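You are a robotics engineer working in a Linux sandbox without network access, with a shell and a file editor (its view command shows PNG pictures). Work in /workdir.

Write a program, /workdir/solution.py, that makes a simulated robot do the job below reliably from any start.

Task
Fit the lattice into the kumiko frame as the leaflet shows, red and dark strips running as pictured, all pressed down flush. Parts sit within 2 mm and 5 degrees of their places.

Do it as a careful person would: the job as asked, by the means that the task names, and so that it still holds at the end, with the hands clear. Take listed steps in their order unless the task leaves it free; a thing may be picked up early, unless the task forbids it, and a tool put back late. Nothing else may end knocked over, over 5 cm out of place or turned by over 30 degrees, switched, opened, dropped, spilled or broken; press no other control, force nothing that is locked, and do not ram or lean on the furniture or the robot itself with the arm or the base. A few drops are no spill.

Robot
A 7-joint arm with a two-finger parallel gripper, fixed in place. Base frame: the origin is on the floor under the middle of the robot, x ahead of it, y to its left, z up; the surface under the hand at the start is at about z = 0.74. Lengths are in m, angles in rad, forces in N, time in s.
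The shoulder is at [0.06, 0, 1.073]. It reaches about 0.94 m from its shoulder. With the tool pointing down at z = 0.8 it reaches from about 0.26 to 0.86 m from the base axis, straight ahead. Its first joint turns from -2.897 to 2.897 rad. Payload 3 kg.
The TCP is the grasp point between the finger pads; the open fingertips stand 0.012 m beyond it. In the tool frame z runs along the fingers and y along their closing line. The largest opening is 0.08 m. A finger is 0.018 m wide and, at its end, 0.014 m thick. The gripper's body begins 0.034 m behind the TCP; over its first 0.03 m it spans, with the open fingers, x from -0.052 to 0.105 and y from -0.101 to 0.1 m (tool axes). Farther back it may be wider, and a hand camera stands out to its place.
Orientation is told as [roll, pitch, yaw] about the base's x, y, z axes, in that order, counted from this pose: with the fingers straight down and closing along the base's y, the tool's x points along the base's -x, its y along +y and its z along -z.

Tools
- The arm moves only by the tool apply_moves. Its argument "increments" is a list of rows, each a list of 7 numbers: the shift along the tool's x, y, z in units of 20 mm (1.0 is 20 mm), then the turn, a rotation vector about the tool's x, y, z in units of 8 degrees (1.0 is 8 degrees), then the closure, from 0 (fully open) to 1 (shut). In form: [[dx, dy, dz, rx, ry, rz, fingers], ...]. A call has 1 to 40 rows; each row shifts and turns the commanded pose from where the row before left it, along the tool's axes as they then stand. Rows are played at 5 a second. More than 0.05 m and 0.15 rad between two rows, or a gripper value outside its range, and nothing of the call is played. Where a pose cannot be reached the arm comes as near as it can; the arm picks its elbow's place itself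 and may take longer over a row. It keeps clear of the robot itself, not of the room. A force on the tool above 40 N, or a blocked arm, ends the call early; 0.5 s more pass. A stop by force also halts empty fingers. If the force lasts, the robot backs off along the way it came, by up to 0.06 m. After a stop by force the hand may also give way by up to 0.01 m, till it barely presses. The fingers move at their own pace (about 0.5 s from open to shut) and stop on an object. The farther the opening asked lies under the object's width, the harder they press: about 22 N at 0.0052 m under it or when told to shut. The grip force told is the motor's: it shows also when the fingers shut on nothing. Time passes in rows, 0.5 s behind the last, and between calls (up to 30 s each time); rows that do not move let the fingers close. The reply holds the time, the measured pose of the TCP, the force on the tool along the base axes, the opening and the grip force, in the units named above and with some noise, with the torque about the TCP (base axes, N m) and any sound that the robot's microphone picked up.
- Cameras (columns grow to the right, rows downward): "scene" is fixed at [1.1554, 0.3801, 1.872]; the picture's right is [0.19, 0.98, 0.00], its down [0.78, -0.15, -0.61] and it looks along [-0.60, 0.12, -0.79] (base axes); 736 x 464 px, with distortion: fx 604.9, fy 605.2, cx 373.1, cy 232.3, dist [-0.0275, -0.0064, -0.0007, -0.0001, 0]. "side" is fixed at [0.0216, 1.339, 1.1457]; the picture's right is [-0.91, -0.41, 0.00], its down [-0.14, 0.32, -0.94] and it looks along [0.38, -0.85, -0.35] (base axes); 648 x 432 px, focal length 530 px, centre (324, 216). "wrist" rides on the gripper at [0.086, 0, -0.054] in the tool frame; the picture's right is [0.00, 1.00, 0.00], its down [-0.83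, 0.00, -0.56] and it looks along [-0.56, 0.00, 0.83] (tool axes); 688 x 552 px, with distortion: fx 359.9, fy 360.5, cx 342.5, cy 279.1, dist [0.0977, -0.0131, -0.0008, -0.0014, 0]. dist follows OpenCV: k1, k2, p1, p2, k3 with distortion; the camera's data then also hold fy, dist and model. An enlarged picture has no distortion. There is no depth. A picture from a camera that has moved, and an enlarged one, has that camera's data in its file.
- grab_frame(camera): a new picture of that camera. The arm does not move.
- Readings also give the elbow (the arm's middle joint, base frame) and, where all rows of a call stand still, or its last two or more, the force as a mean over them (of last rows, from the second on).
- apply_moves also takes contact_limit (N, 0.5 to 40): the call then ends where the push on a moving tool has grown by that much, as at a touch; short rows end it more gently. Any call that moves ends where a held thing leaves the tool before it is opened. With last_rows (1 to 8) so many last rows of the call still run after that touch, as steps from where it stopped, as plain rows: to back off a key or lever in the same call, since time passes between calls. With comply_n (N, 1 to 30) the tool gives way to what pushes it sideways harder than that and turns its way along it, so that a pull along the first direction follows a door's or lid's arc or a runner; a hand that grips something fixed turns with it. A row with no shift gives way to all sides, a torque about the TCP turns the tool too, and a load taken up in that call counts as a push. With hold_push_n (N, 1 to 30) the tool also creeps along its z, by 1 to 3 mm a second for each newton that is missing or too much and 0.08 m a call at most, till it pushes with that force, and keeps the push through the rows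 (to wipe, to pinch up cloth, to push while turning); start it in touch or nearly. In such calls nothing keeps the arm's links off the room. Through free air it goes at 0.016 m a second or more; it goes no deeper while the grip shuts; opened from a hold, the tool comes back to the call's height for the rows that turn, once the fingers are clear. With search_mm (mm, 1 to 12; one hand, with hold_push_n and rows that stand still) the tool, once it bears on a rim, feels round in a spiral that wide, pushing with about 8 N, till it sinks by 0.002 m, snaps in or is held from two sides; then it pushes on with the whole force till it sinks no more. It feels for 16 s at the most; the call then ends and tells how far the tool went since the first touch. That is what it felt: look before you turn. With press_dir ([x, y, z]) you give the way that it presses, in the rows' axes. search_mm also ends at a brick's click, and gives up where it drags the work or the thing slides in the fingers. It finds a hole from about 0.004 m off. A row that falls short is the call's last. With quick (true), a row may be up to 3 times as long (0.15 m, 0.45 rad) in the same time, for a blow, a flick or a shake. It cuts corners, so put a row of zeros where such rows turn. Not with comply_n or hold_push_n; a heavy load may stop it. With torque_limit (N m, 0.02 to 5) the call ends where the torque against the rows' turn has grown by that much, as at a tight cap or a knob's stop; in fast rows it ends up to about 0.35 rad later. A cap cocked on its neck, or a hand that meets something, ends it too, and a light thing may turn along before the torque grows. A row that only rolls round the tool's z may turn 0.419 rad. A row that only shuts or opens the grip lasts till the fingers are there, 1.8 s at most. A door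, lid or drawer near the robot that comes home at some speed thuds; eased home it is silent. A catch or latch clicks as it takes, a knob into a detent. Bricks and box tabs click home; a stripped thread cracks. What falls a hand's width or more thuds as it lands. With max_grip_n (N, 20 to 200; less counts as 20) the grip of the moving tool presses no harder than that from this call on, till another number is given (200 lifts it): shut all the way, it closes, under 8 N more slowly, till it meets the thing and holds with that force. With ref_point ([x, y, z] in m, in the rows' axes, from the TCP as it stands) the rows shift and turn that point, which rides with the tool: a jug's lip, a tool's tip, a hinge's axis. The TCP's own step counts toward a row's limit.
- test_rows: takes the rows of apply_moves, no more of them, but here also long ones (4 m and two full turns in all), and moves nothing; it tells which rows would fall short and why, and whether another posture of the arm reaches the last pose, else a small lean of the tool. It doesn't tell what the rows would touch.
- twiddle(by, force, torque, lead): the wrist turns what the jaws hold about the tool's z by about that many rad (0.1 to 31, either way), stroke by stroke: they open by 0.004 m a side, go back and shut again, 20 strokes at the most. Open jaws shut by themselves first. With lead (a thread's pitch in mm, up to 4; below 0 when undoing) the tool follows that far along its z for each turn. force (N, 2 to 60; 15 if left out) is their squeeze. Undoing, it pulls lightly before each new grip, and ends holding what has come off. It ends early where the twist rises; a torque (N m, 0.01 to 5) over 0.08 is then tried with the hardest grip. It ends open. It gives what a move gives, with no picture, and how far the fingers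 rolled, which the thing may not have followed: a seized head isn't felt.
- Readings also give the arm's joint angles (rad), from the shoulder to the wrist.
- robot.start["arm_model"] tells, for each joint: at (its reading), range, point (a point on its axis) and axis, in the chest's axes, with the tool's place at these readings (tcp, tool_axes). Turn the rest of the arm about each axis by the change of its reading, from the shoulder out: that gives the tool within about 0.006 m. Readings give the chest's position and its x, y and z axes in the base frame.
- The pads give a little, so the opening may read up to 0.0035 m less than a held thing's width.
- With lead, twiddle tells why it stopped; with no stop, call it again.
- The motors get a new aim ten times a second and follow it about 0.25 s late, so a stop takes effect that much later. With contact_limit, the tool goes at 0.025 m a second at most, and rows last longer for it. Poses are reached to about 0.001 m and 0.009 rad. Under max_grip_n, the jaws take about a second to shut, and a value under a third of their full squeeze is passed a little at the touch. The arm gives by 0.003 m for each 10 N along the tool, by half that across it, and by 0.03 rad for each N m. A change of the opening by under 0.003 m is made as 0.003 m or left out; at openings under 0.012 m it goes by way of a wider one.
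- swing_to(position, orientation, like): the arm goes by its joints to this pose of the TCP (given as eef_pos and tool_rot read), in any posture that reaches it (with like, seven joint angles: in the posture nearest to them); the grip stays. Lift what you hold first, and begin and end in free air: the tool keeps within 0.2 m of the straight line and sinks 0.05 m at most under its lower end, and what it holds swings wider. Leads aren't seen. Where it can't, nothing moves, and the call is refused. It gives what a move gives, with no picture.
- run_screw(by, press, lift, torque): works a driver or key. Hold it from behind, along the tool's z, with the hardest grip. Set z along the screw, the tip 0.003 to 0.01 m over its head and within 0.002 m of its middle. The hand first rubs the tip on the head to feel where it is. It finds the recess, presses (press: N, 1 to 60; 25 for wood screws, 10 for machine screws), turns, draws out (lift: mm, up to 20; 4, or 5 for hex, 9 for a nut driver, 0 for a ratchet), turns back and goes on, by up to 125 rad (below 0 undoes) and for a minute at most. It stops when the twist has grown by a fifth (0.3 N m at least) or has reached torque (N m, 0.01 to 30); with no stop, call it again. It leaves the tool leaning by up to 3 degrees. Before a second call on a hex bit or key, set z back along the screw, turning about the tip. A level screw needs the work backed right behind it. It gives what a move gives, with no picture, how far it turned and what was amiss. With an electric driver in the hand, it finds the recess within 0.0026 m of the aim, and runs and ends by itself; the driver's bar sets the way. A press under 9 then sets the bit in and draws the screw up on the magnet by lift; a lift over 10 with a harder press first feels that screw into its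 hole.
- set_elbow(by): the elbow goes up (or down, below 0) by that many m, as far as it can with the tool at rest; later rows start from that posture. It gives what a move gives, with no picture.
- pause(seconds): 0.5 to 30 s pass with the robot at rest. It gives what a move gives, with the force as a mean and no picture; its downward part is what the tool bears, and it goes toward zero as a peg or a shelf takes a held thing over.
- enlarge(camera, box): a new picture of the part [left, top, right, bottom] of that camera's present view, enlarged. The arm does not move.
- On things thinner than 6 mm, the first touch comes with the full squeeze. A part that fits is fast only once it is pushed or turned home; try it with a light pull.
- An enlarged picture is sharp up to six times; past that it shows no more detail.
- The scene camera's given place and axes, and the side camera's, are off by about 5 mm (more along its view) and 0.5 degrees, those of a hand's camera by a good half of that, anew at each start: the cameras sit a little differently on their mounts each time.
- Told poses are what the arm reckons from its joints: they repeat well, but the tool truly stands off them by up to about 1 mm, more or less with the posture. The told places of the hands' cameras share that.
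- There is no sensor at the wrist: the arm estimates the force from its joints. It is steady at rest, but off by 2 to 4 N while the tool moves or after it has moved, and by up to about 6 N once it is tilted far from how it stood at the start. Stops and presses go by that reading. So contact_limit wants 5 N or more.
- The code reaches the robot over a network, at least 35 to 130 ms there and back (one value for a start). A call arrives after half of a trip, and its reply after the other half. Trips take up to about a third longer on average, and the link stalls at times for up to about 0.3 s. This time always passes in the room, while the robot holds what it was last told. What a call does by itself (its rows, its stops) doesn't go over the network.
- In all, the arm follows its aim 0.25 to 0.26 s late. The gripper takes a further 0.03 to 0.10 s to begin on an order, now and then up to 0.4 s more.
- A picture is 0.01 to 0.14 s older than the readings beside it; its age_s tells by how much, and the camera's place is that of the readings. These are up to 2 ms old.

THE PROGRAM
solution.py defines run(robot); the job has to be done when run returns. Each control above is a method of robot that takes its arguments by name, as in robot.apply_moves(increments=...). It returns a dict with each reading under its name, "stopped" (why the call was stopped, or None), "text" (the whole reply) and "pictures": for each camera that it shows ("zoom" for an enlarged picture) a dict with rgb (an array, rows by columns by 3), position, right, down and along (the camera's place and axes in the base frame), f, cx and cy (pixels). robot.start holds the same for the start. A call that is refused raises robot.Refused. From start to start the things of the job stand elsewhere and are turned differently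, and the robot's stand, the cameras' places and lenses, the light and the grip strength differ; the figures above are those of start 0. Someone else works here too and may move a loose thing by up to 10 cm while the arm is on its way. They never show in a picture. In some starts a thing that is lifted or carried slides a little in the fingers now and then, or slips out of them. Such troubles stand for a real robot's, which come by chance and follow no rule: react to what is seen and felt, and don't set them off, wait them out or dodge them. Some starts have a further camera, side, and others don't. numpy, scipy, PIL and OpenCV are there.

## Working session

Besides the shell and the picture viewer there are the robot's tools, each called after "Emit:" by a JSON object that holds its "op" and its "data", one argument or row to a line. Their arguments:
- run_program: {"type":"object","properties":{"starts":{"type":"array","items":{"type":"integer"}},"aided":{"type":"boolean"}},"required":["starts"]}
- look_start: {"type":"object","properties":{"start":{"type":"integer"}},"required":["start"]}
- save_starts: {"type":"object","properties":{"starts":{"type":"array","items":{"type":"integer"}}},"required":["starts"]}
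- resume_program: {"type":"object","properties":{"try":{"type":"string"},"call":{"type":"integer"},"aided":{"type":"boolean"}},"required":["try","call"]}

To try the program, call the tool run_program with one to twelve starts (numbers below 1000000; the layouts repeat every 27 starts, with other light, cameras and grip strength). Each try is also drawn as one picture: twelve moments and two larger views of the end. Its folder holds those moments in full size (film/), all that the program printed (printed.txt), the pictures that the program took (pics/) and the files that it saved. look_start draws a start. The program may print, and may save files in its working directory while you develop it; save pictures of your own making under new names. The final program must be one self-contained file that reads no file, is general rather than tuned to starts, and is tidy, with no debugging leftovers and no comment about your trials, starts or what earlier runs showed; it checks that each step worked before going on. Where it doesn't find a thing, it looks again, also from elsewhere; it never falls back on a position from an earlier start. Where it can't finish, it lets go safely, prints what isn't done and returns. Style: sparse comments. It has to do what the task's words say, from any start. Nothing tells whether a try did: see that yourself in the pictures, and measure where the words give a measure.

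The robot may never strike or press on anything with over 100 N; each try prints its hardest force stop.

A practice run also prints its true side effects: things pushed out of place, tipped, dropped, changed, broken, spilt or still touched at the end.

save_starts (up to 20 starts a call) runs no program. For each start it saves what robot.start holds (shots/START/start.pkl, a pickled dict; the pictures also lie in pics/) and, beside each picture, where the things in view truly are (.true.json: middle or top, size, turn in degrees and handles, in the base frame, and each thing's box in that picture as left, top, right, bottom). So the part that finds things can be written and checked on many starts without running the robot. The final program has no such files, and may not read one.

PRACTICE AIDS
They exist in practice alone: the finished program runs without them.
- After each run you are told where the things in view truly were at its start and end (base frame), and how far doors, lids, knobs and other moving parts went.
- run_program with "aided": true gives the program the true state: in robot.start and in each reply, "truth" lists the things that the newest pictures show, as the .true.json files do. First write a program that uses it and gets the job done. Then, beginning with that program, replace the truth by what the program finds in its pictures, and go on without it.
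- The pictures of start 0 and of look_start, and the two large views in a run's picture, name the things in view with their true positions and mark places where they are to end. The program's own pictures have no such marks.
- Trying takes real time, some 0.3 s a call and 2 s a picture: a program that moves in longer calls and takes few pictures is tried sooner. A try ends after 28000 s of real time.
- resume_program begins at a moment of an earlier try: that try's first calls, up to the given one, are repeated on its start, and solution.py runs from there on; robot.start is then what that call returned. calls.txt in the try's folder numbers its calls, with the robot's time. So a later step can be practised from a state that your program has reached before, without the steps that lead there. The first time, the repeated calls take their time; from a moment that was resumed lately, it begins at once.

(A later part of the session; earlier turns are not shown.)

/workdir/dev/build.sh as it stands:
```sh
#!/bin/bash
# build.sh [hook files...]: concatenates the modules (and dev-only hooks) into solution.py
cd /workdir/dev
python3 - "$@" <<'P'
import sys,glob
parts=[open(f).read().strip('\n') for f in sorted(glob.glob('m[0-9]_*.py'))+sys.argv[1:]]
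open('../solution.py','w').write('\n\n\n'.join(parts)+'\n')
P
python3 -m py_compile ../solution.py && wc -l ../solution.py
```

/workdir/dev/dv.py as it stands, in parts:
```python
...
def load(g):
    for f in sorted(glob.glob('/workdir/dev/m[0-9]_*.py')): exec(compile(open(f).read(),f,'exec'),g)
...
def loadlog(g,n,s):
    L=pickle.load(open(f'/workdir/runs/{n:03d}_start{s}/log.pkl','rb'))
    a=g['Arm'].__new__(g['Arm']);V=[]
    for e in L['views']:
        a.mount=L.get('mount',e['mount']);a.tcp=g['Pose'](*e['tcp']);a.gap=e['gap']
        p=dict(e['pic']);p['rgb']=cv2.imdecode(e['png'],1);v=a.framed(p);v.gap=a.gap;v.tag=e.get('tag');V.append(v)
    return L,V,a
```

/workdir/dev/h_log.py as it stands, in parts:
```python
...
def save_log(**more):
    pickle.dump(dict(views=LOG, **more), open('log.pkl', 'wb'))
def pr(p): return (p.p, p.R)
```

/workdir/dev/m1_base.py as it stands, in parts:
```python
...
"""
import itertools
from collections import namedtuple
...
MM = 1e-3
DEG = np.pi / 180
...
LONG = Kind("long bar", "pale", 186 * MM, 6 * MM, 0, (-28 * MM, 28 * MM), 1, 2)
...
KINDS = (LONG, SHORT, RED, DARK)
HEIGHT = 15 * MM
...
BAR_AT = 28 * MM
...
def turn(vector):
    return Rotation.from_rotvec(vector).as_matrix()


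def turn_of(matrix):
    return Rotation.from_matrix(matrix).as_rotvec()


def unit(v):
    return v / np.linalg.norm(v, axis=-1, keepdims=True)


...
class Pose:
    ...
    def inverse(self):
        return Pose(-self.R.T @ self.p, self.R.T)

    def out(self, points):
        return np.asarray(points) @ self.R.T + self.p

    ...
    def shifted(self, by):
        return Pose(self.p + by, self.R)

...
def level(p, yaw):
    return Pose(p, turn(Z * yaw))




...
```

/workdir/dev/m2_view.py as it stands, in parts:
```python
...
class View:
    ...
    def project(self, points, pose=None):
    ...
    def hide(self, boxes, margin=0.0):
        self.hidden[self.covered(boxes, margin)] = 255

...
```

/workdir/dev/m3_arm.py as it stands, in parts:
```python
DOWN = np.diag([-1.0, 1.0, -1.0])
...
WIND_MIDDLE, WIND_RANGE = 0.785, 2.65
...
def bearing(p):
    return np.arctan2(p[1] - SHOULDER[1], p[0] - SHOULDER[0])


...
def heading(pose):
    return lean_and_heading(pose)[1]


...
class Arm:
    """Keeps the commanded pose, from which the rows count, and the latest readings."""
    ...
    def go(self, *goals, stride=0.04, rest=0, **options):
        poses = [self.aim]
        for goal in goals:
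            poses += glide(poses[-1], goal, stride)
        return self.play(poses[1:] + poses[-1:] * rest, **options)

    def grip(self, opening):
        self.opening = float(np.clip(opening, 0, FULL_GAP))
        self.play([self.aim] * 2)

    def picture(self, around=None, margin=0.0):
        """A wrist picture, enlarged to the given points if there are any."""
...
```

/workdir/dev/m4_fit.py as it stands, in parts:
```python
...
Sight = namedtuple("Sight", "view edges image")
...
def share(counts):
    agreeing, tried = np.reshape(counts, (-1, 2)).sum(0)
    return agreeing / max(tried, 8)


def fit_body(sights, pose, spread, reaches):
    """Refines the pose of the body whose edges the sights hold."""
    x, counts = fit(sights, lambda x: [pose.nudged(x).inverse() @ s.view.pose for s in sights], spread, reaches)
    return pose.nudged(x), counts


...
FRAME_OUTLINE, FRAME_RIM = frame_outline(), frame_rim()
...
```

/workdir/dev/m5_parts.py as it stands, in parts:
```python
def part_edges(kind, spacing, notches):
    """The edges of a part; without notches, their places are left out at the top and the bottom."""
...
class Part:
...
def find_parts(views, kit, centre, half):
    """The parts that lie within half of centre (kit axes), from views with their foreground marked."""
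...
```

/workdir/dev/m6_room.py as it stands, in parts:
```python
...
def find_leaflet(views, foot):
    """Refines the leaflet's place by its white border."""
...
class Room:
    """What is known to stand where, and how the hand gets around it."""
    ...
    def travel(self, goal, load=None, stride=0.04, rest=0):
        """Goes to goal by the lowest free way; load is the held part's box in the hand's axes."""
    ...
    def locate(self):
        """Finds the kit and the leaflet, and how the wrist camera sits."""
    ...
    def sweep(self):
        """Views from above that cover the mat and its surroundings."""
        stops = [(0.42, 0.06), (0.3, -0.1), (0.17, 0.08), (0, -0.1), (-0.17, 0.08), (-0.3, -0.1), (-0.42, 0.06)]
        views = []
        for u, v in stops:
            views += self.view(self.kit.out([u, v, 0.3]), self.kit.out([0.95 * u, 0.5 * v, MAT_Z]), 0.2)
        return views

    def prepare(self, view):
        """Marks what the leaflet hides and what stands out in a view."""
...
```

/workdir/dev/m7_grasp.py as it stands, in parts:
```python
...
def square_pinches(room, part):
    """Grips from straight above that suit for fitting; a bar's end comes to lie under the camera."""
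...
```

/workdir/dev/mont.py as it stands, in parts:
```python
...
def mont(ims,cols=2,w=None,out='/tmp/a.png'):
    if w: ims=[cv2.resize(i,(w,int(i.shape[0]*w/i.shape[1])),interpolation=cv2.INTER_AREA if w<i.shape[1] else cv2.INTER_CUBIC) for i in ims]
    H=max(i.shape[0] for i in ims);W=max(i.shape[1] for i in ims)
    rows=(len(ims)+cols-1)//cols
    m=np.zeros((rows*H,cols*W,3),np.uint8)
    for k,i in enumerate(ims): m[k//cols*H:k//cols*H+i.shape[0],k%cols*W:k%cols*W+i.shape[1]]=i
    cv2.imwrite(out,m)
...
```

```bash
cd /workdir/dev; cat m6_room.py m7_grasp.py; cat h_log.py h_survey.py dv.py t_plan.py
```

```text
def whiteness(rgb):
    rg, gb, light = np.moveaxis(hues(rgb), -1, 0)
    return (rg > -0.17) & (rg + gb < 0.3) & (light > np.log(70))


def leaflet_face(foot):
    return foot @ Pose(R=turn(X * (90 * DEG - LEAFLET_LEAN)))


def leaflet_foot(kit):
    return kit @ Pose([0, MAT_SHIFT + MAT_HALF[1] + 0.018, TABLE_Z])


def share_white(views, points):
    """For each row of points, the share of their sightings that is white."""
    white, seen = 0, 0
    for view in views:
        pixels = view.project(points)
        shown = view.shows(pixels)
        white = white + (whiteness(sample(view.smooth, pixels)) & shown).sum(-1)
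        seen = seen + shown.sum(-1)
    return white / (seen + 10)


def face_leaflet(views, kit):
    """The kit, turned so that v points to the leaflet."""
    def score(pose):
        sheet = plane_grid(leaflet_face(leaflet_foot(pose)), np.linspace(-0.19, 0.19, 30), np.linspace(0.02, 0.29, 20))
        return sum(share_white([view], sheet.reshape(-1, 3)) for view in views)

    return max((kit, kit @ level((0, 0, 0), np.pi)), key=score)


def find_leaflet(views, foot):
    """Refines the leaflet's place by its white border."""
    def border(inset):
        side = np.linspace(0.01, LEAFLET_SLOPE - 0.01, 20)
        lines = [np.c_[0 * side + s * (LEAFLET_HALF - inset), side, 0 * side] for s in (-1, 1)]
        across = np.linspace(-0.2, 0.2, 40)
        return np.concatenate(lines + [np.c_[across, 0 * across + inset, 0 * across]])

    for shift, swing, count in ((0.12, 0.2, 8), (0.02, 0.04, 4), (0.006, 0.012, 3)):
        steps = np.linspace(-1, 1, 2 * count + 1)
        options = [foot @ level((a * shift, b * shift, 0), c * swing) for a, b, c in itertools.product(steps, repeat=3)]
        inner, outer = (np.array([leaflet_face(o).out(points) for o in options])
                        for points in (border(s * max(shift / count, 4 * MM)) for s in (1, -1)))
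        foot = options[np.argmax(share_white(views, inner) - share_white(views, outer))]
    return foot


HAND = Boxes(HAND_BLOCKS)


class Room:
    """What is known to stand where, and how the hand gets around it."""

    def __init__(self, arm):
        self.arm = arm
        self.kit = self.leaflet = None
        self.loose, self.fitted = [], []

    def fixtures(self):
        rim = FRAME_HALF + 0.011
        boxes = [block((-2, -2, TABLE_Z - 0.2), (2, 2, TABLE_Z), self.kit),
                 block((*-MAT_HALF, TABLE_Z), (*MAT_HALF, MAT_Z), self.kit @ Pose(Y * MAT_SHIFT)),
                 block((-LEAFLET_HALF - 0.004, -0.002, -0.006), (LEAFLET_HALF + 0.004, LEAFLET_SLOPE + 0.004, 0.003),
                       leaflet_face(self.leaflet)),
                 block((-LEAFLET_HALF, 0.14, 0), (LEAFLET_HALF, 0.2, 0.24), self.leaflet),
                 block((*-FRAME_HALF, MAT_Z), (*FRAME_HALF, -HEIGHT), self.kit)]
        for out, along, outer, _ in frame_sides():
            wide = along * (along[:2] @ FRAME_HALF)
            boxes.append(block(OPENING_HALF * out - wide + MAT_Z * Z, outer * out + wide, self.kit))
        for signs in itertools.product((-1, 1), repeat=2):
            boxes.append(block((*(rim - 0.05) * signs, MAT_Z), (*rim * signs, -9 * MM), self.kit))
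        return boxes

    def obstacles(self, but=None):
        return Boxes(self.fixtures() + [part.box for part in self.loose if part is not but])

    @staticmethod
    def clearance(pose, carried, obstacles):
        """Room to spare for the fingers with what they carry, the hand and the arm."""
        centres, radii = arm_balls(pose)
        return min(carried.gaps(pose, obstacles).min(), HAND.gaps(pose, obstacles).min() - 3 * MM,
                   (obstacles.distances(centres).min(1) - radii).min() - 6 * MM)

    def travel(self, goal, load=None, stride=0.04, rest=0):
        """Goes to goal by the lowest free way; load is the held part's box in the hand's axes."""
        arm, obstacles = self.arm, self.obstacles()
        carried = Boxes(finger_blocks(max(arm.gap, arm.opening)) + ([load] if load else []))
        need = min(6 * MM, *(self.clearance(end, carried, obstacles) - 0.5 * MM for end in (arm.aim, goal)))

        def raised(pose, height):
            return pose.shifted(Z * max(self.kit.p[2] + height - pose.p[2], 0))

        def drawn_in(pose):
            u, v, z = self.kit.into(pose.p)
            p = self.kit.out([u, min(v, -0.02), z])
            out = (p - SHOULDER) * (1, 1, 0)
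            return Pose(p - out * max(1 - 0.68 / np.linalg.norm(out), 0), pose.R)

        def free(way):
            poses = [pose for a, b in zip([arm.aim] + way, way) for pose in glide(a, b, 0.015)]
            return all(spare_reach(pose) > -1 * MM for pose in poses) and all(
                self.clearance(pose, carried, obstacles) >= need for pose in poses)

        for height in (0.03, 0.06, 0.13, 0.2, 0.3):
            a, b = raised(arm.aim, height), raised(goal, height)
            for way in ([a, b, goal], [a, drawn_in(a), drawn_in(b), b, goal]):
                way = [pose for last, pose in zip([arm.aim] + way, way) if distance(last, pose) > 1e-6]
                if free(way):
                    if not arm.go(*way, stride=stride, rest=rest):
                        raise Trouble(f"stopped on the way: {arm.stopped}")
                    return
        raise Trouble("no free way for the hand")

    def viewpoint(self, eye, target, spread=0.3):
        """A free hand pose with the camera near eye and the target clear of the fingers."""
        obstacles, fingers = self.obstacles(), Boxes(finger_blocks(FULL_GAP))
        now = heading(self.arm.aim)
        options = []
        for pull, yaw, pitch in itertools.product((0, 0.04, 0.08, 0.14), now + np.arange(12) * 30 * DEG, (0, 17, 34)):
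            R = hand((0, 0, 0), yaw, pitch * DEG).R
            pose = Pose(eye - pull * unit((eye - SHOULDER) * (1, 1, 0)) - R @ CAMERA.p, R)
            x, y, z = (pose @ CAMERA).into(target)
            if abs(x) < 1.4 * spread * z and -0.1 - spread < y / z < min(spread - 0.1, 0.1):
                options.append((abs(heading(pose) - now) + 40 * pull + 0.01 * pitch, pose))
        for _, pose in sorted(options, key=lambda option: option[0]):
            if spare_reach(pose) > 0.012 and self.clearance(pose, fingers, obstacles) > 0.015:
                return pose
        return None

    def view(self, eye, target, spread=0.3, around=None):
        pose = self.viewpoint(eye, target, spread)
        if pose is None:
            return []
        self.travel(pose, rest=1)
        return [self.arm.picture(around)]

    def locate(self):
        """Finds the kit and the leaflet, and how the wrist camera sits."""
        arm = self.arm
        arm.grip(FULL_GAP)
        arm.go(arm.aim.shifted(Z * max(1.08 - arm.aim.p[2], 0.005)))
        scene = View(arm.robot.grab_frame(camera="scene")["pictures"]["scene"])
        hint = find_kit(scene, (0.5, 0.1), 0.75)
        spots = [] if hint is None else [hint.p]
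        spots += [SHOULDER + 0.6 * turn(Z * a * DEG) @ X for a in (0, 40, -40, 80, -80)]
        for spot in spots:
            pose = hand((*spot[:2], 1.08), bearing(spot), 25 * DEG)
            arm.go(pose.shifted(0.03 * pose.R[:, 2] * (1, 1, 0)), rest=1)
            first = arm.picture()
            kit = find_kit(first, spot, 0.4)
            if kit is not None:
                break
        else:
            raise Trouble("the frame is not in view")
        self.kit = face_leaflet([scene, first], kit)
        self.leaflet = leaflet_foot(self.kit)
        views = [first]
        for angle, pitch, height in ((-1, 0, 0.13), (0, 34, 0.14), (0.8, 0, 0.12), (2.6, 0, 0.13)):
            self.travel(hand(self.kit.p + Z * height, bearing(self.kit.p) + angle, pitch * DEG), rest=1)
            views.append(arm.picture())
        self.kit, arm.mount, quality = calibrate(views, self.kit)
        if quality < 0.6:
            raise Trouble("the frame's edges are not found")
        for view in views:
            view.pose = view.told.nudged(arm.mount)
        return views

    def sweep(self):
        """Views from above that cover the mat and its surroundings."""
        stops = [(0.42, 0.06), (0.3, -0.1), (0.17, 0.08), (0, -0.1), (-0.17, 0.08), (-0.3, -0.1), (-0.42, 0.06)]
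        views = []
        for u, v in stops:
            views += self.view(self.kit.out([u, v, 0.3]), self.kit.out([0.95 * u, 0.5 * v, MAT_Z]), 0.2)
        return views

    def prepare(self, view):
        """Marks what the leaflet hides and what stands out in a view."""
        _, mat, sheet, prop, panel, *oak = self.fixtures()
        view.hide([sheet, prop], 4 * MM)
        top = mat[0] @ Pose(Z * mat[1][2]), (mat[1] - 3 * MM) * (1, 1, 0)
        label = block((*LABEL[0], MAT_Z), (*LABEL[1], MAT_Z), self.kit)
        wood = view.covered(oak + [label] + [part.box for part in self.fitted], 1.5 * MM)
        mark_foreground(view, view.covered([top]), ~view.covered([mat], 3 * MM), view.covered([panel]), wood)
        return view
Pinch = namedtuple("Pinch", "pose gap held across")
PAD = np.array([(x, 0, z) for x in np.linspace(-8, 8, 17) for z in np.linspace(-5.5, 11.5, 18)]) * MM
ENDS, FACES, EDGES = range(3)


def stands(part):
    """True where the part's thickness lies about level, so that it can be taken by its faces."""
    return abs(part.pose.R[2, 1]) < 0.55


def pinch(room, part, obstacles, across, side, offset, depth, pitch=0.0, roll=0.0, twist=0.0):
    """A grip along one of the part's axes, or None; with roll or twist the closing fingers turn the part."""
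    closing = side * part.pose.R[:, across]
    down = unit(closing[2] * closing - Z)
    along = np.cross(closing, down)
    swing = turn(Z * twist) @ turn(along * roll)
    R = swing @ np.stack([along, closing, down], 1) @ turn(Y * pitch)
    grip = part.pose.p + offset * along
    toe = np.array([np.clip(-R[2, 0] * 0.03, -7 * MM, 7 * MM), 0, TIP])
    top = HEIGHT / 2 if stands(part) else part.half[1]
    pose = Pose(grip + down * (depth - top) - R @ toe, R)
    if spare_reach(pose) < 1.5 * MM:
        return None
    width = (2 * part.half[across] + 2 * FINGER_HALF * np.sin(abs(twist))) / np.cos(twist) + HEIGHT * np.sin(abs(roll))
    face = part.half * ((1, 0.4, 1) if across == ENDS else 1)
    after = Pose(grip - swing @ (offset * along), swing @ part.pose.R)
    for spare, rise in itertools.product((10 * MM, 5 * MM), (0, 0.8 * MM, 1.6 * MM, 2.6 * MM, 4 * MM)):
        raised, fingers = pose.shifted(Z * rise), Boxes(finger_blocks(width + spare))
        held = raised.inverse() @ after
        if np.all(abs(held.into(PAD)) <= face, 1).sum() < (7 if across == ENDS else 18):
            continue
        if all(room.clearance(raised.nudged(np.r_[0, 0, -back, 0, 0, 0]), fingers, obstacles) > 0.6 * MM for back in (0, 0.02)):
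            return Pinch(raised, width + spare, held, across) if not twist or sweeps_free(room, part, grip, twist) else None
    return None


def sweeps_free(room, part, pivot, twist):
    body, obstacles = Boxes([(Pose(), part.half)]), room.obstacles(but=part)
    poses = [Pose(pivot + Z * 2.5 * MM, turn(Z * twist * t)) @ part.pose.shifted(-pivot) for t in (0.33, 0.67, 1)]
    return all(body.gaps(pose, obstacles).min() > 0.5 * MM for pose in poses)


def square_pinches(room, part):
    """Grips from straight above that suit for fitting; a bar's end comes to lie under the camera."""
    if part.tilt > 5 * DEG:
        return []
    offset = 0 if part.kind.point else part.half[0] - 0.075
    depth = 5.5 * MM if part.kind is DARK else 8.5 * MM
    obstacles = room.obstacles(but=part)
    options = [pinch(room, part, obstacles, FACES, side, offset, depth) for side in (1, -1)]
    return [p for p in options if p and p.held.p[2] < TIP - depth + HEIGHT / 2 + 1 * MM]


def any_pinches(room, part):
    """All sorts of grips, the plainest first."""
    obstacles = room.obstacles(but=part)
    pitches = np.array([0, -8, 8, -15, 15, -22, 22, -30, 30, 39, 48]) * DEG
    rolls = np.array([0, -9, 9, -18, 18] if stands(part) else [0]) * DEG
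    twists = np.array([0, -20, 20, -40, 40]) * DEG
    offsets = np.linspace(-1, 1, 5 if part.kind.point else 9) * (part.half[0] - 0.012)
    options = list(itertools.product([FACES if stands(part) else EDGES], (1, -1), offsets, pitches, rolls, twists))
    if part.kind.point:
        offsets = (0,) if stands(part) else (0, -3 * MM, 3 * MM)
        options += itertools.product([ENDS], (1, -1), offsets, pitches, [0], [0])

    def awkward(option):
        across, _, offset, pitch, roll, twist = option
        return 0.6 * (across == ENDS) + 8 * abs(offset) + abs(pitch) + 2 * abs(roll) + 2 * abs(twist)

    depth = 10.5 * MM if stands(part) else part.kind.thick - 0.7 * MM
    for option in sorted(options, key=awkward):
        found = pinch(room, part, obstacles, *option[:3], depth, *option[3:])
        if found:
            found.pose.dbg = option
            yield found
import pickle, time, traceback
np.set_printoptions(suppress=True, linewidth=200, precision=3)
LOG = []
_framed = Arm.framed
def framed(self, picture):
    view = _framed(self, picture)
    view.n = len(LOG)
    LOG.append(dict(pic={k: v for k, v in picture.items() if k != 'rgb'}, png=cv2.imencode('.png', picture['rgb'])[1], tcp=(self.tcp.p, self.tcp.R), gap=self.gap, mount=self.mount.copy()))
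    return view
Arm.framed = framed
def save_log(**more):
    pickle.dump(dict(views=LOG, **more), open('log.pkl', 'wb'))
def pr(p): return (p.p, p.R)
def run(robot):
    arm = Arm(robot); room = Room(arm)
    try:
        views = room.locate()
        print('kit', room.kit.p, turn_of(room.kit.R) / DEG, 'mount', arm.mount * 1e3)
        views += room.sweep()
        t = time.time(); room.leaflet = find_leaflet(views, room.leaflet)
        print('leaflet', room.kit.into(room.leaflet.p), wrap(room.leaflet.yaw - room.kit.yaw) / DEG, len(views), time.time() - t)
    except Exception:
        traceback.print_exc(file=__import__('sys').stdout)
    save_log(kit=pr(room.kit), leaflet=pr(room.leaflet), mount=arm.mount)
import sys,glob,json,pickle,os,re,time
import numpy as np,cv2
np.set_printoptions(suppress=True,linewidth=200,precision=3)
sys.path.insert(0,'/workdir/dev')
from mont import mont
def load(g):
    for f in sorted(glob.glob('/workdir/dev/m[0-9]_*.py')): exec(compile(open(f).read(),f,'exec'),g)
def start(s): return pickle.load(open(f'/workdir/shots/{s}/start.pkl','rb'))
def truth(s):
    T={}
    for f in glob.glob(f'/workdir/shots/{s%27}/pics/*.true.json'):
        for t in json.load(open(f))['things']: T[(t['name'],tuple(t['centre']))]=t
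    return list(T.values())
def rundir(n): return glob.glob(f'/workdir/runs/{n:03d}_*')[0]
def pic(run,n,cam='*'):
    f=glob.glob(f'{rundir(run)}/pics/{n:03d}_{cam}.png')[0]
    p=json.load(open(f[:-3]+'json'));p['rgb']=cv2.imread(f)[:,:,::-1].copy();return p
def loadlog(g,n,s):
    L=pickle.load(open(f'/workdir/runs/{n:03d}_start{s}/log.pkl','rb'))
    a=g['Arm'].__new__(g['Arm']);V=[]
    for e in L['views']:
        a.mount=L.get('mount',e['mount']);a.tcp=g['Pose'](*e['tcp']);a.gap=e['gap']
        p=dict(e['pic']);p['rgb']=cv2.imdecode(e['png'],1);v=a.framed(p);v.gap=a.gap;v.tag=e.get('tag');V.append(v)
    return L,V,a
from t_parts import *
def world(s):
    T=truth(s);st=start(s)
    room=Room(Arm.__new__(Arm));k=find_kit(View(st['pictures']['scene']),(.5,.1),.75)
    A=k.p[1]>.2
    c=min([(.403,.566),(.474,.495),(.544,.424)] if A else [(x,y) for x in (.665,.715) for y in (-.015,-.065,-.115)],key=lambda c:np.linalg.norm(k.p[:2]-c))
    room.kit=level((*c,.767),135*DEG if A else -90*DEG);room.leaflet=room.kit@Pose([0,.19,TABLE_Z])
    for t in T:
        if 'leaflet' in t['name']: room.leaflet=level((*t['centre'][:2],.74),t['yaw']*DEG)@Pose([0,-.0945,0])
    for t in T:
        if t['name'] in NAME:
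            kind=NAME[t['name']];p=level(t['centre'],t['yaw']*DEG);roll=90*DEG if t['tilt']>45 else 0
            ends=floor_level(room.kit.into(Part(kind,p).spine(2)));pitch=0
            if t['tilt'] not in (0,90):
                pitch=-np.sign(ends[1]-ends[0])*(t['tilt']*DEG if t['tilt']<45 else np.arcsin((t['foot_top_z'][1]-.74-.007)/kind.length))
            room.loose.append(Part(kind,p@Pose(R=turn(Y*pitch)@turn(X*roll))))
    return room
if __name__=='__main__':
  for s in range(27):
    room=world(s);t0=time.time();out=[]
    for kind in KINDS:
      todo=[p for p in room.loose if p.kind is kind]
      for p in sorted(todo,key=lambda p:not square_pinches(room,p)):
        if not square_pinches(room,p):
            g=next(any_pinches(room,p),None);u,v,_=room.kit.into(p.pose.p)
            if g is None or g.across!=1 or g.pose.dbg[5] or abs(g.pose.dbg[3])>.5: out.append(f"{kind.name[:4]} t{p.tilt/DEG:.0f} u{u:.2f} v{v:.2f} r{np.linalg.norm((p.pose.p-SHOULDER)[:2]):.2f}: "+('%s o%d p%d r%d t%d'%('EFD'[g.across],g.pose.dbg[2]*1e3,*np.round(np.array(g.pose.dbg[3:])/DEG)) if g else 'NONE'))
        room.loose.remove(p)
    print(s,'%.0fs'%(time.time()-t0),' | '.join(out))
```

```bash
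cd /workdir; ls; cat dev/t_parts.py dev/mont.py; ls runs; cat dev/e2.py dev/x_core.py | head -120
```

```text
__pycache__
dev
pics
runs
shots
solution.py
start0
from dv import *
load(globals())
NAME={'long lattice bar':LONG,'short lattice bar':SHORT,'red padauk strip':RED,'dark walnut strip':DARK}
def draw(v,parts,im=None):
    im=v.rgb[:,:,::-1].copy() if im is None else im
    for p in parts:
        for u in v.project(p.pose.out(DETAILS[p.kind].at)): cv2.circle(im,tuple(np.round(u).astype(int)),0,(255,0,0),-1)
    return im
def compare(parts,s,verbose=True):
    T=[t for t in truth(s) if t['name'] in NAME];used=set();out=[]
    for t in T:
        d=[np.linalg.norm(p.pose.p-t['centre']) for p in parts];i=int(np.argmin(d));p=parts[i]
        if d[i]>.02: print('  MISSED',t['name'],t['centre'],t['tilt']);continue
        used.add(i);dy=(p.pose.yaw/DEG-t['yaw']+90)%180-90;out.append(p.quality)
        if verbose or d[i]>.0025 or abs(dy)>2 or abs(p.tilt/DEG-t['tilt'])>5 or p.kind!=NAME[t['name']] or p.quality<.6:
            print('  ',t['name'],'OK' if p.kind==NAME[t['name']] else 'WRONG '+p.kind.name,(p.pose.p-t['centre'])*1e3,'dyaw %.1f tilt %.0f/%d q %.2f'%(dy,p.tilt/DEG,t['tilt'],p.quality))
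    for i,p in enumerate(parts):
        if i not in used: print('  EXTRA',p.kind.name,p.pose.p,round(p.quality,2))
    print('   q',np.round(sorted(out),2))
if __name__=='__main__':
  for arg in sys.argv[1:]:
    n,s=map(int,arg.split(':'))
    L,V,a=loadlog(globals(),n,s);room=Room(a);room.kit=Pose(*L['kit']);room.leaflet=Pose(*L['leaflet'])
    t=time.time()
    for v in V: room.prepare(v)
    t1=time.time();parts=find_parts(V,room.kit,np.zeros(3),(.56,.32));print(s,len(parts),'%.1f %.1f'%(t1-t,time.time()-t1))
    compare(parts,s,len(sys.argv)==2)
    ims=[]
    for v in V[5:8]+V[9:12]:
        f=np.dstack([v.strips*255]*3).astype(np.uint8);f[v.hidden>0]=(90,0,0);f[(v.telling<.5)&(v.hidden==0)]=(0,70,0)
        ims+=[draw(v,parts),f]
    mont(ims,4,470)
import sys,glob,cv2,numpy as np
def mont(ims,cols=2,w=None,out='/tmp/a.png'):
    if w: ims=[cv2.resize(i,(w,int(i.shape[0]*w/i.shape[1])),interpolation=cv2.INTER_AREA if w<i.shape[1] else cv2.INTER_CUBIC) for i in ims]
    H=max(i.shape[0] for i in ims);W=max(i.shape[1] for i in ims)
    rows=(len(ims)+cols-1)//cols
    m=np.zeros((rows*H,cols*W,3),np.uint8)
    for k,i in enumerate(ims): m[k//cols*H:k//cols*H+i.shape[0],k%cols*W:k%cols*W+i.shape[1]]=i
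    cv2.imwrite(out,m)
if __name__=='__main__':
    run=glob.glob(f'/workdir/runs/{int(sys.argv[1]):03d}_*')[0]
    cols=int(sys.argv[2]);w=int(sys.argv[3])
    ims=[]
    for n in sys.argv[4:]:
        f=glob.glob(f'{run}/pics/{int(n):03d}_*.png')[0];i=cv2.imread(f);cv2.putText(i,n,(5,25),0,.9,(255,0,255),2);ims.append(i)
    mont(ims,cols,w or None)
003_start12
004_start19
005_start19
006_start19
007_start19
008_start19
009_start10
009_start18
010_start29
010_start30
010_start36
010_start43
010_start48
010_start49
010_start51
010_start53
def run(robot):
    a=Arm(robot)
    T=robot.start['truth']
    P=np.array([.6,.05,.85]);R=tool(.3)
    a.go(P,R)
    d=robot.grab_frame(camera='wrist');print([k for k in d],d['text'][:300])
    def rep(tag,d):
        a.take(d);print(tag,d['clock'],np.round((a.p-P)*1e3,2),np.round(Rot.from_matrix(a.R@R.T).as_rotvec()*1e3,1),a.q)
    for i in range(3): rep('pause',robot.pause(seconds=.5))
    for i in range(2): rep('zero',robot.apply_moves(increments=[[0]*7]*2))
    for i in range(5): a.go(P,R)
    for i in range(6): rep('x+.3',robot.apply_moves(increments=[[.015,0,0,0,0,0,0]]))
    for i in range(6): rep('y+.3',robot.apply_moves(increments=[[0,.015,0,0,0,0,0]]))
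    for i in range(6): rep('y-.3',robot.apply_moves(increments=[[0,-.015,0,0,0,0,0]]))
    for i in range(6): rep('rz+2',robot.apply_moves(increments=[[0,0,0,0,0,.0143,0]]))
    for i in range(6): rep('z+1',robot.apply_moves(increments=[[0,0,.05,0,0,0,0]]))
    for i in range(4): rep('z-1',robot.apply_moves(increments=[[0,0,-.05,0,0,0,0]]))
    for i in range(3):
        a.go(P+[.05,.05,.05],tool(0),show=False);a.go(P+[0,0,.01],R,show=False);a.go(P,R,step=.002)
    p=a.pic()
    a.pic('wrist',[100,380,240,500])
    a.go(P,R,gap=.012,still=3);a.pic('wrist',[270,380,410,500])
    a.go(P,R,gap=.0,still=3);a.pic('wrist',[270,380,410,500])
    a.go([.55,0,.9],tool(-.3),gap=.04,still=2)
    zoom_at(a,'side',robot.start['pictures']['side'],a.p,50)
    for name in ('long lattice bar','red padauk strip'):
        t=min([t for t in T if t['name']==name],key=lambda t:t['centre'][0]);X=np.array(t['centre']);y=(np.radians(t['yaw'])+np.pi/2-.3)%np.pi-np.pi/2+.3
        a.go([*X[:2],.85],tool(y),gap=.03)
        a.go([*X[:2],.7565+.012+.02],tool(y));a.pic()
        a.go([*X[:2],.7565+.012],tool(y),step=.005);a.pic()
        a.grip(0,5)
        a.go([*X[:2],.80],step=.01);a.pic();a.pic('wrist',[250,340,436,490])
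        a.go([*X[:2],.7565+.012],tool(y),step=.005)
        a.grip(.03);a.go([*X[:2],.85])
    a.save()
import numpy as np, cv2, pickle, time
from scipy.spatial.transform import Rotation as Rot
R0=np.diag([-1.,1.,-1.])
def Rz(a): return Rot.from_rotvec([0,0,a]).as_matrix()
def Ry(a): return Rot.from_rotvec([0,a,0]).as_matrix()
def Rx(a): return Rot.from_rotvec([a,0,0]).as_matrix()
def tool(yaw,pitch=0,roll=0): return Rz(yaw)@Ry(pitch)@Rx(roll)@R0
class Arm:
    def __init__(s,robot):
        s.r=robot; s.take(robot.start); s.g=1-s.gap/0.08; s.log=[]; s.P=s.p.copy(); s.Q=s.R.copy()
    def take(s,d):
        s.d=d; s.p=np.array(d['eef_pos'],float); s.R=Rot.from_euler('xyz',d['tool_rot']).as_matrix()@R0
        s.gap=d['finger_gap']; s.q=np.array(d['joint angles']); return d
    def rows(s,way,step=.04,ang=.13,still=0):
        out=[];p,R=s.P,s.Q
        for P,Q in way:
            P=np.array(P,float);rv=Rot.from_matrix(R.T@Q).as_rotvec()
            n=max(1,int(np.ceil(max(np.linalg.norm(P-p)/step,np.linalg.norm(rv)/ang))))
            for i in range(n):
                Ri=R@Rot.from_rotvec(rv*i/n).as_matrix()
                out.append([*(Ri.T@(P-p)/n/.02),*(rv/n/np.radians(8)),s.g])
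            p,R=P,Q
        out+=[[0]*6+[s.g]]*still; s.P,s.Q=p,R
        return [[float(x) for x in r] for r in out]
    def go(s,P,Q=None,step=.04,still=0,gap=None,show=True,**kw):
        if gap is not None: s.g=1-gap/.08
        Q=s.Q if Q is None else Q
        rows=s.rows([(P,Q)],step,still=still)
        for i in range(0,len(rows),40):
            d=s.take(s.r.apply_moves(increments=rows[i:i+40],**kw))
        if d['stopped']: s.P,s.Q=s.p.copy(),s.R.copy()
        if show: print('go err mm',np.round((s.p-P)*1e3,2),'rot',np.round(Rot.from_matrix(s.R@Q.T).as_rotvec(),4),'F',d['force'],'gap',s.gap,d['gripper_force'],d['stopped'],list(d.get('pictures',{})))
        return d
    def grip(s,gap,n=3,**kw):
        s.g=1-gap/.08
        d=s.take(s.r.apply_moves(increments=[[0]*6+[s.g]]*n,**kw)); print('grip',gap,s.gap,d['gripper_force'],d['force'],d['stopped']); return d
    def pic(s,cam='wrist',box=None,tag=''):
        if box is None: p=s.r.grab_frame(camera=cam)['pictures'][cam]
        else: p=s.r.enlarge(camera=cam,box=[int(b) for b in box])['pictures']['zoom']
        p=dict(p);p.update(tcp=s.p.copy(),R=s.R.copy(),q=s.q.copy(),gap=s.gap,tag=tag,cam=cam,box=box);s.log.append(p);return p
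    def save(s): pickle.dump(s.log,open('log.pkl','wb'))
def proj(p,X):
    d=np.asarray(X,float)-p['position']
    z=d@p['along'];x=d@p['right']/z;y=d@p['down']/z
    if 'dist' in p:
        k1,k2,p1,p2,k3=p['dist'];r=x*x+y*y;g=1+k1*r+k2*r*r+k3*r**3
        x,y=x*g+2*p1*x*y+p2*(r+2*x*x),y*g+p1*(r+2*y*y)+2*p2*x*y
    return np.stack([p['cx']+p['f']*x,p['cy']+p.get('fy',p['f'])*y],-1)
def zoom_at(a,cam,ref,X,w,tag=''):
    u,v=proj(ref,X);H,W=ref['rgb'].shape[:2];h=w*H/W
    u=np.clip(u,w,W-w);v=np.clip(v,h,H-h)
    return a.pic(cam,[u-w,v-h,u+w,v+h],tag)
```

View /workdir/start0/pics/000_scene.png

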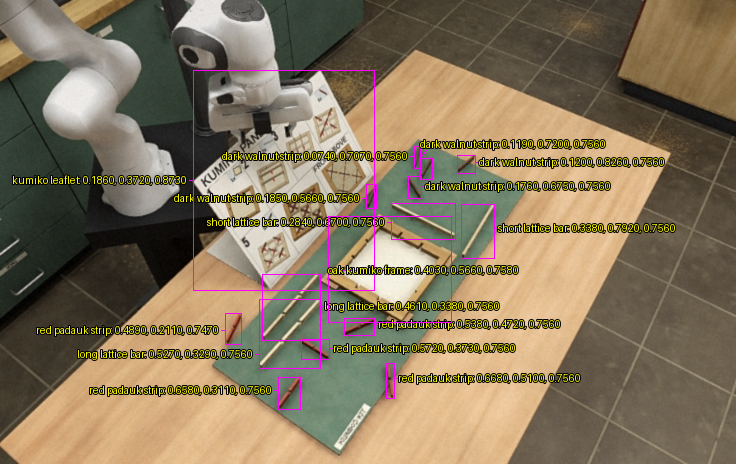

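```bash
cd /workdir/dev; cat > h_ins.py <<'E'
def run(robot):
    arm = Arm(robot); room = Room(arm); more = {}
    try:
        views = room.locate() + room.sweep()
        room.leaflet = find_leaflet(views, room.leaflet)
        room.loose = find_parts([room.prepare(v) for v in views], room.kit, np.zeros(3), (.56, .32))
        more['loose'] = [(KINDS.index(p.kind), pr(p.pose)) for p in room.loose]
        part, g = next((p, g) for p in room.loose if p.kind is LONG for g in square_pinches(room, p))
        print('held', g.held.p * 1e3, turn_of(g.held.R) / DEG)
        arm.opening = g.gap
        room.travel(g.pose.shifted(Z * .03), rest=1); arm.picture()
        arm.go(g.pose, stride=.005, contact_limit=8); print(arm.stopped, arm.tcp.p - g.pose.p)
        arm.grip(0); arm.grip(0); print('gap', arm.gap)
        held = arm.tcp.inverse() @ part.pose; more['held'] = pr(held)
        room.loose.remove(part)
        arm.go(arm.aim.shifted(Z * .04), stride=.01)
        opts = [room.kit @ level((0, -BAR_AT, HEIGHT / 2 + .003), a) @ g.held.inverse() for a in (0, np.pi)]
        goal = min(opts, key=lambda o: abs(heading(o) - bearing(o.p) - WIND_MIDDLE))
        room.travel(goal, rest=2)
        arm.picture()
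        for x in (.075, .03, -.06): arm.picture(arm.tcp.out([(x, 0, .012)]), .02)
        more['goal'] = pr(goal)
    except Exception:
        traceback.print_exc(file=__import__('sys').stdout)
    save_log(kit=pr(room.kit), leaflet=pr(room.leaflet), mount=arm.mount, **more)
E
./build.sh h_log.py h_ins.py
```

```text
1067 ../solution.py
```

Emit:
{"op": "run_program", "data": {
  "starts": [19],
  "aided": true
}}

```text
start 19: the program ran to its end; ended at 56 s after 38 calls; force stops 0; side effects: kumiko long is still touched; picture: runs/011_start19/film.png
truly, at the start (base frame, m): long lattice bar middle [0.802, 0.037, 0.756], turned 78.0 degrees; short lattice bar middle [0.666, -0.303, 0.756], turned -16.0 degrees; long lattice bar middle [0.745, 0.14, 0.756], turned -91.0 degrees; short lattice bar middle [0.739, -0.446, 0.756], turned 74.0 degrees; red padauk strip middle [0.69, 0.075, 0.756], turned -86.0 degrees; dark walnut strip middle [0.557, -0.365, 0.756], turned 5.0 degrees; red padauk strip middle [0.666, 0.219, 0.756], turned 52.0 degrees; dark walnut strip middle [0.523, -0.427, 0.756], turned 65.0 degrees; red padauk strip middle [0.615, 0.229, 0.756], turned -101.0 degrees; dark walnut strip middle [0.533, -0.163, 0.756], turned -92.0 degrees; red padauk strip middle [0.564, 0.05, 0.756], turned -169.0 degrees; dark walnut strip middle [0.666, -0.5, 0.756], turned -43.0 degrees; red padauk strip middle [0.632, 0.148, 0.756], turned 159.0 degrees; dark walnut strip middle [0.644, -0.392, 0.756], turned 163.0 degrees; oak kumiko frame middle [0.665, -0.115, 0.758], turned -90.0 degrees; kumiko kit board middle [0.675, -0.115, 0.748], turned -90.0 degrees
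truly, at the end (base frame, m): long lattice bar middle [0.802, 0.037, 0.756], turned 78.0 degrees; short lattice bar middle [0.666, -0.303, 0.756], turned -16.0 degrees; long lattice bar middle [0.638, -0.115, 0.777], turned -90.0 degrees; short lattice bar middle [0.739, -0.446, 0.756], turned 74.0 degrees; red padauk strip middle [0.69, 0.075, 0.756], turned -86.0 degrees; dark walnut strip middle [0.557, -0.365, 0.756], turned 5.0 degrees; red padauk strip middle [0.666, 0.219, 0.756], turned 52.0 degrees; dark walnut strip middle [0.523, -0.427, 0.756], turned 65.0 degrees; red padauk strip middle [0.615, 0.229, 0.756], turned -101.0 degrees; dark walnut strip middle [0.533, -0.163, 0.756], turned -92.0 degrees; red padauk strip middle [0.564, 0.05, 0.756], turned -169.0 degrees; dark walnut strip middle [0.666, -0.5, 0.756], turned -43.0 degrees; red padauk strip middle [0.632, 0.148, 0.756], turned 159.0 degrees; dark walnut strip middle [0.644, -0.392, 0.756], turned 163.0 degrees; oak kumiko frame middle [0.665, -0.115, 0.758], turned -90.0 degrees; kumiko kit board middle [0.675, -0.115, 0.748], turned -90.0 degrees
held [-18.   0.  11.] [   0.    -179.572    0.   ]
None [ 0.001 -0.001  0.001]
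gap 0.0051
```

```bash
cd /workdir/dev; cat ../runs/011_start19/printed.txt; tail -12 ../runs/011_start19/calls.txt | cut -c1-200; cat > /tmp/v.py <<'E'
import sys; sys.path.insert(0,'/workdir/dev')
from dv import *
load(globals())
L,V,a=loadlog(globals(),11,19)
mont([v.rgb[:,:,::-1] for v in V[-4:]],2)
E
rm -f /tmp/a.png; python3 /tmp/v.py
```

```text
held [-18.   0.  11.] [   0.    -179.572    0.   ]
None [ 0.001 -0.001  0.001]
gap 0.0051
27 38.5 s grab_frame
28 47.0 s apply_moves
29 47.1 s grab_frame
30 49.1 s apply_moves
31 50.3 s apply_moves
32 51.2 s apply_moves
33 52.8 s apply_moves
34 55.4 s apply_moves
35 55.5 s grab_frame
36 55.6 s enlarge
37 55.7 s enlarge
38 55.8 s enlarge
```

View /tmp/a.png

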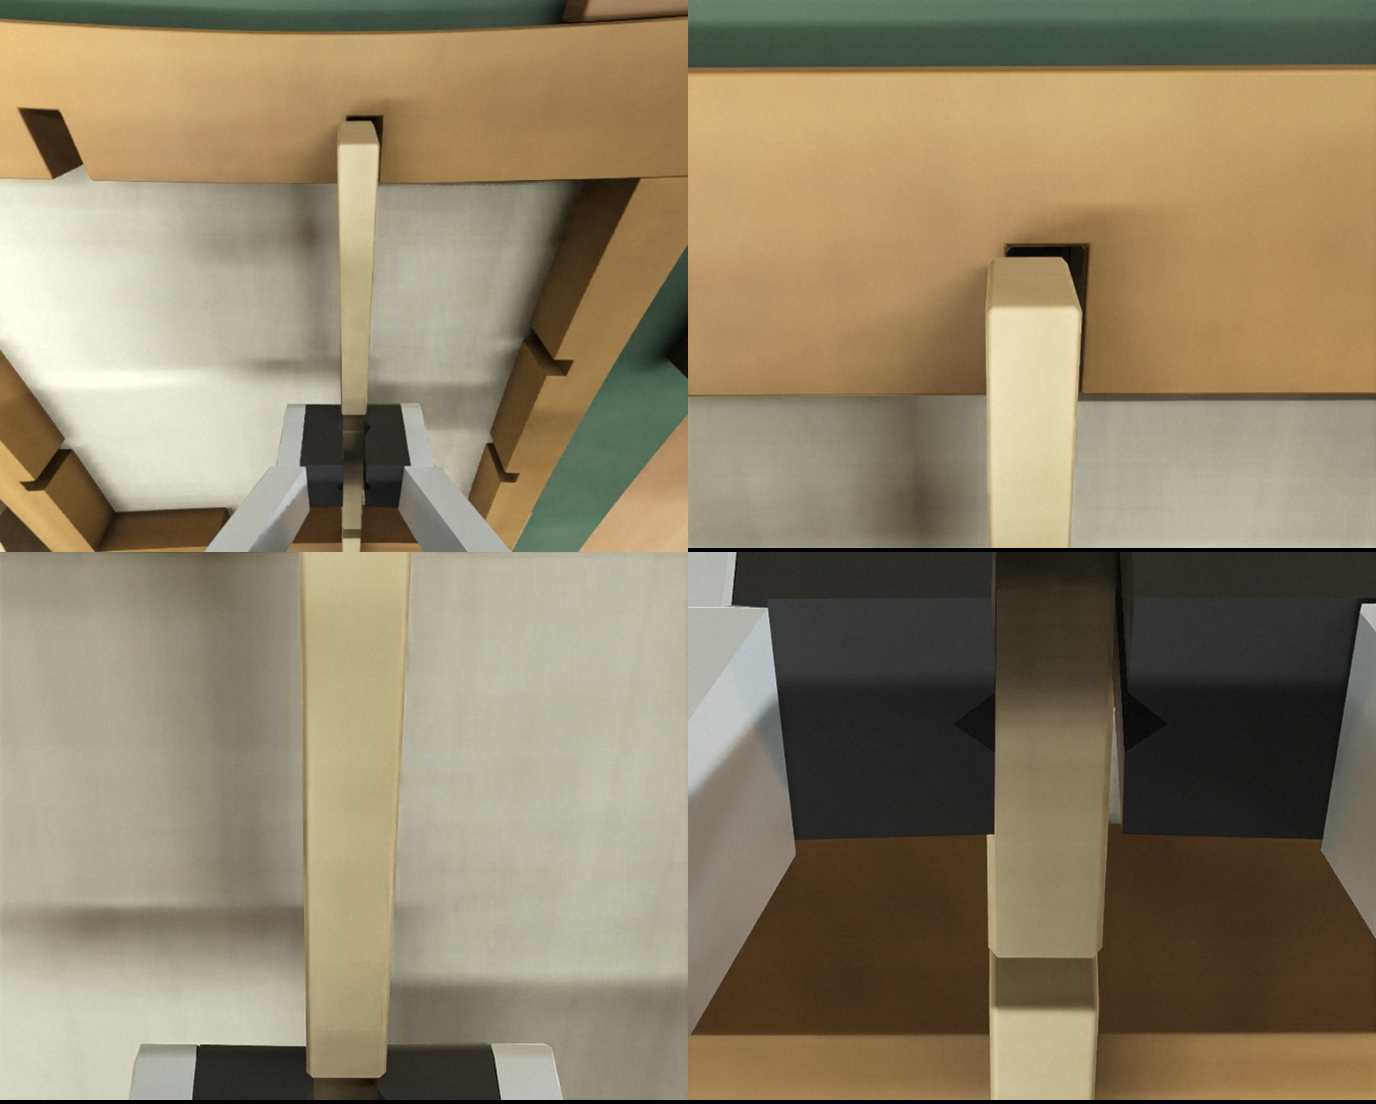

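```bash
cd /workdir/dev; cat > m8_hold.py <<'E'
def held_edges(kind, held):
    """The edges of a held part that the fingers leave in view."""
    edges = part_edges(kind, 1.2 * MM, True)
    at, way = held.out(edges.at), unit(edges.step) @ held.R.T
    on_top = edges.at[:, 2] > HEIGHT / 2 - 1e-6
    keep = (at[:, 0] > 0.014) | (on_top & (abs(way[:, 1]) > 0.5) & (abs(at[:, 1]) < 1.8 * MM))
    edges.at, edges.step, edges.faces = edges.at[keep], edges.step[keep], edges.faces[keep]
    return edges


def fit_held(views, kind, held, spread, reaches):
    """Where a part sits in the hand, by views from one pose."""
    edges, tcp = held_edges(kind, held), views[0].tcp
    bare = [copy.copy(view) for view in views]
    for view in bare:
        view.hidden = 0 * view.hidden
    pose, counts = fit_body([Sight(view, edges, view.smooth) for view in bare], tcp @ held, spread, np.array(reaches) * MM)
    return tcp.inverse() @ pose, share(counts)
E
sed -i 's/^import itertools/import copy\nimport itertools/' m1_base.py
cat > /tmp/v.py <<'E'
import sys; sys.path.insert(0,'/workdir/dev')
from dv import *
load(globals())
L,V,a=loadlog(globals(),11,19);V=V[-4:]
h0=Pose(*L['held']);kit=Pose(*L['kit']);print('prior',h0.p*1e3,turn_of(h0.R)/DEG,L['mount']*1e3)
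tcp=V[0].tcp
for vs in ([0],[0,1],[0,1,2,3]):
  for sp in ([.002,.001,.0003,.01,.003,.01],[.004,.002,.004,.02,.05,.02]):
    h,q=fit_held([V[i] for i in vs],LONG,h0,sp,(2,1.5,1,.7,.5));print(vs,h.p*1e3,turn_of(h.R@DOWN.T if 0 else h.R@turn(Y*np.pi))/DEG,q)
for v in V: v.hide([(tcp@h,Part(LONG,h).half)],.001)
for vs in ([0],[0,1],[0,1,2,3]):
    k,c=fit_body([Sight(V[i],FRAME_RIM,V[i].smooth) for i in vs],kit,[.002,.002,.001,.003,.003,.01],np.array([2,1.5,1,.7,.5])*MM)
    d=kit.inverse()@k;print(vs,d.p*1e3,turn_of(d.R)/DEG,share(c));e=k.inverse()@tcp@h;print('   bar in kit',e.p*1e3,e.yaw/DEG)
ims=[]
for v in V:
    im=v.rgb[:,:,::-1].copy()
    for P,c in (((tcp@h).out(held_edges(LONG,h).at),(255,0,0)),(k.out(FRAME_RIM.at),(0,0,255))):
        for u in v.project(P): cv2.circle(im,tuple(np.round(u*8).astype(int)),10,c,-1,cv2.LINE_AA,3)
    ims.append(im)
mont(ims,2)
E
rm -f /tmp/a.png; python3 /tmp/v.py
```

```text
prior [-19.017   0.949  11.941] [  -0.211 -179.459    0.23 ] [-2.424 -2.606  4.417  3.606 -1.572  1.768]
[0] [-19.736   0.1    12.042] [ 0.179  0.306 -0.636] 0.7876712328767124
[0] [-20.005   0.079  12.273] [-0.134 -0.098 -0.586] 0.7671232876712328
[0, 1] [-19.785   0.112  12.065] [ 0.025  0.266 -0.63 ] 0.8365384615384616
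[0, 1] [-19.928   0.115  12.213] [-0.194  0.024 -0.612] 0.8564593301435407
[0, 1, 2, 3] [-19.773  -0.566  11.96 ] [ 0.185  0.255 -0.208] 0.8131487889273357
[0, 1, 2, 3] [-20.123   0.068  12.237] [-0.448 -0.324 -0.549] 0.8213058419243986
[0] [-0.991 -0.06  -0.07 ] [ 0.011 -0.027  0.039] 0.8305785123966942
   bar in kit [ -0.275 -27.216  10.061] -179.51172362410557
[0, 1] [-0.988 -0.062 -0.075] [ 0.007 -0.015  0.039] 0.8197879858657244
   bar in kit [ -0.28  -27.215  10.064] -179.51189660722008
[0, 1, 2, 3] [-0.988 -0.062 -0.075] [ 0.007 -0.015  0.039] 0.8197879858657244
   bar in kit [ -0.28  -27.215  10.064] -179.51189660722008
```

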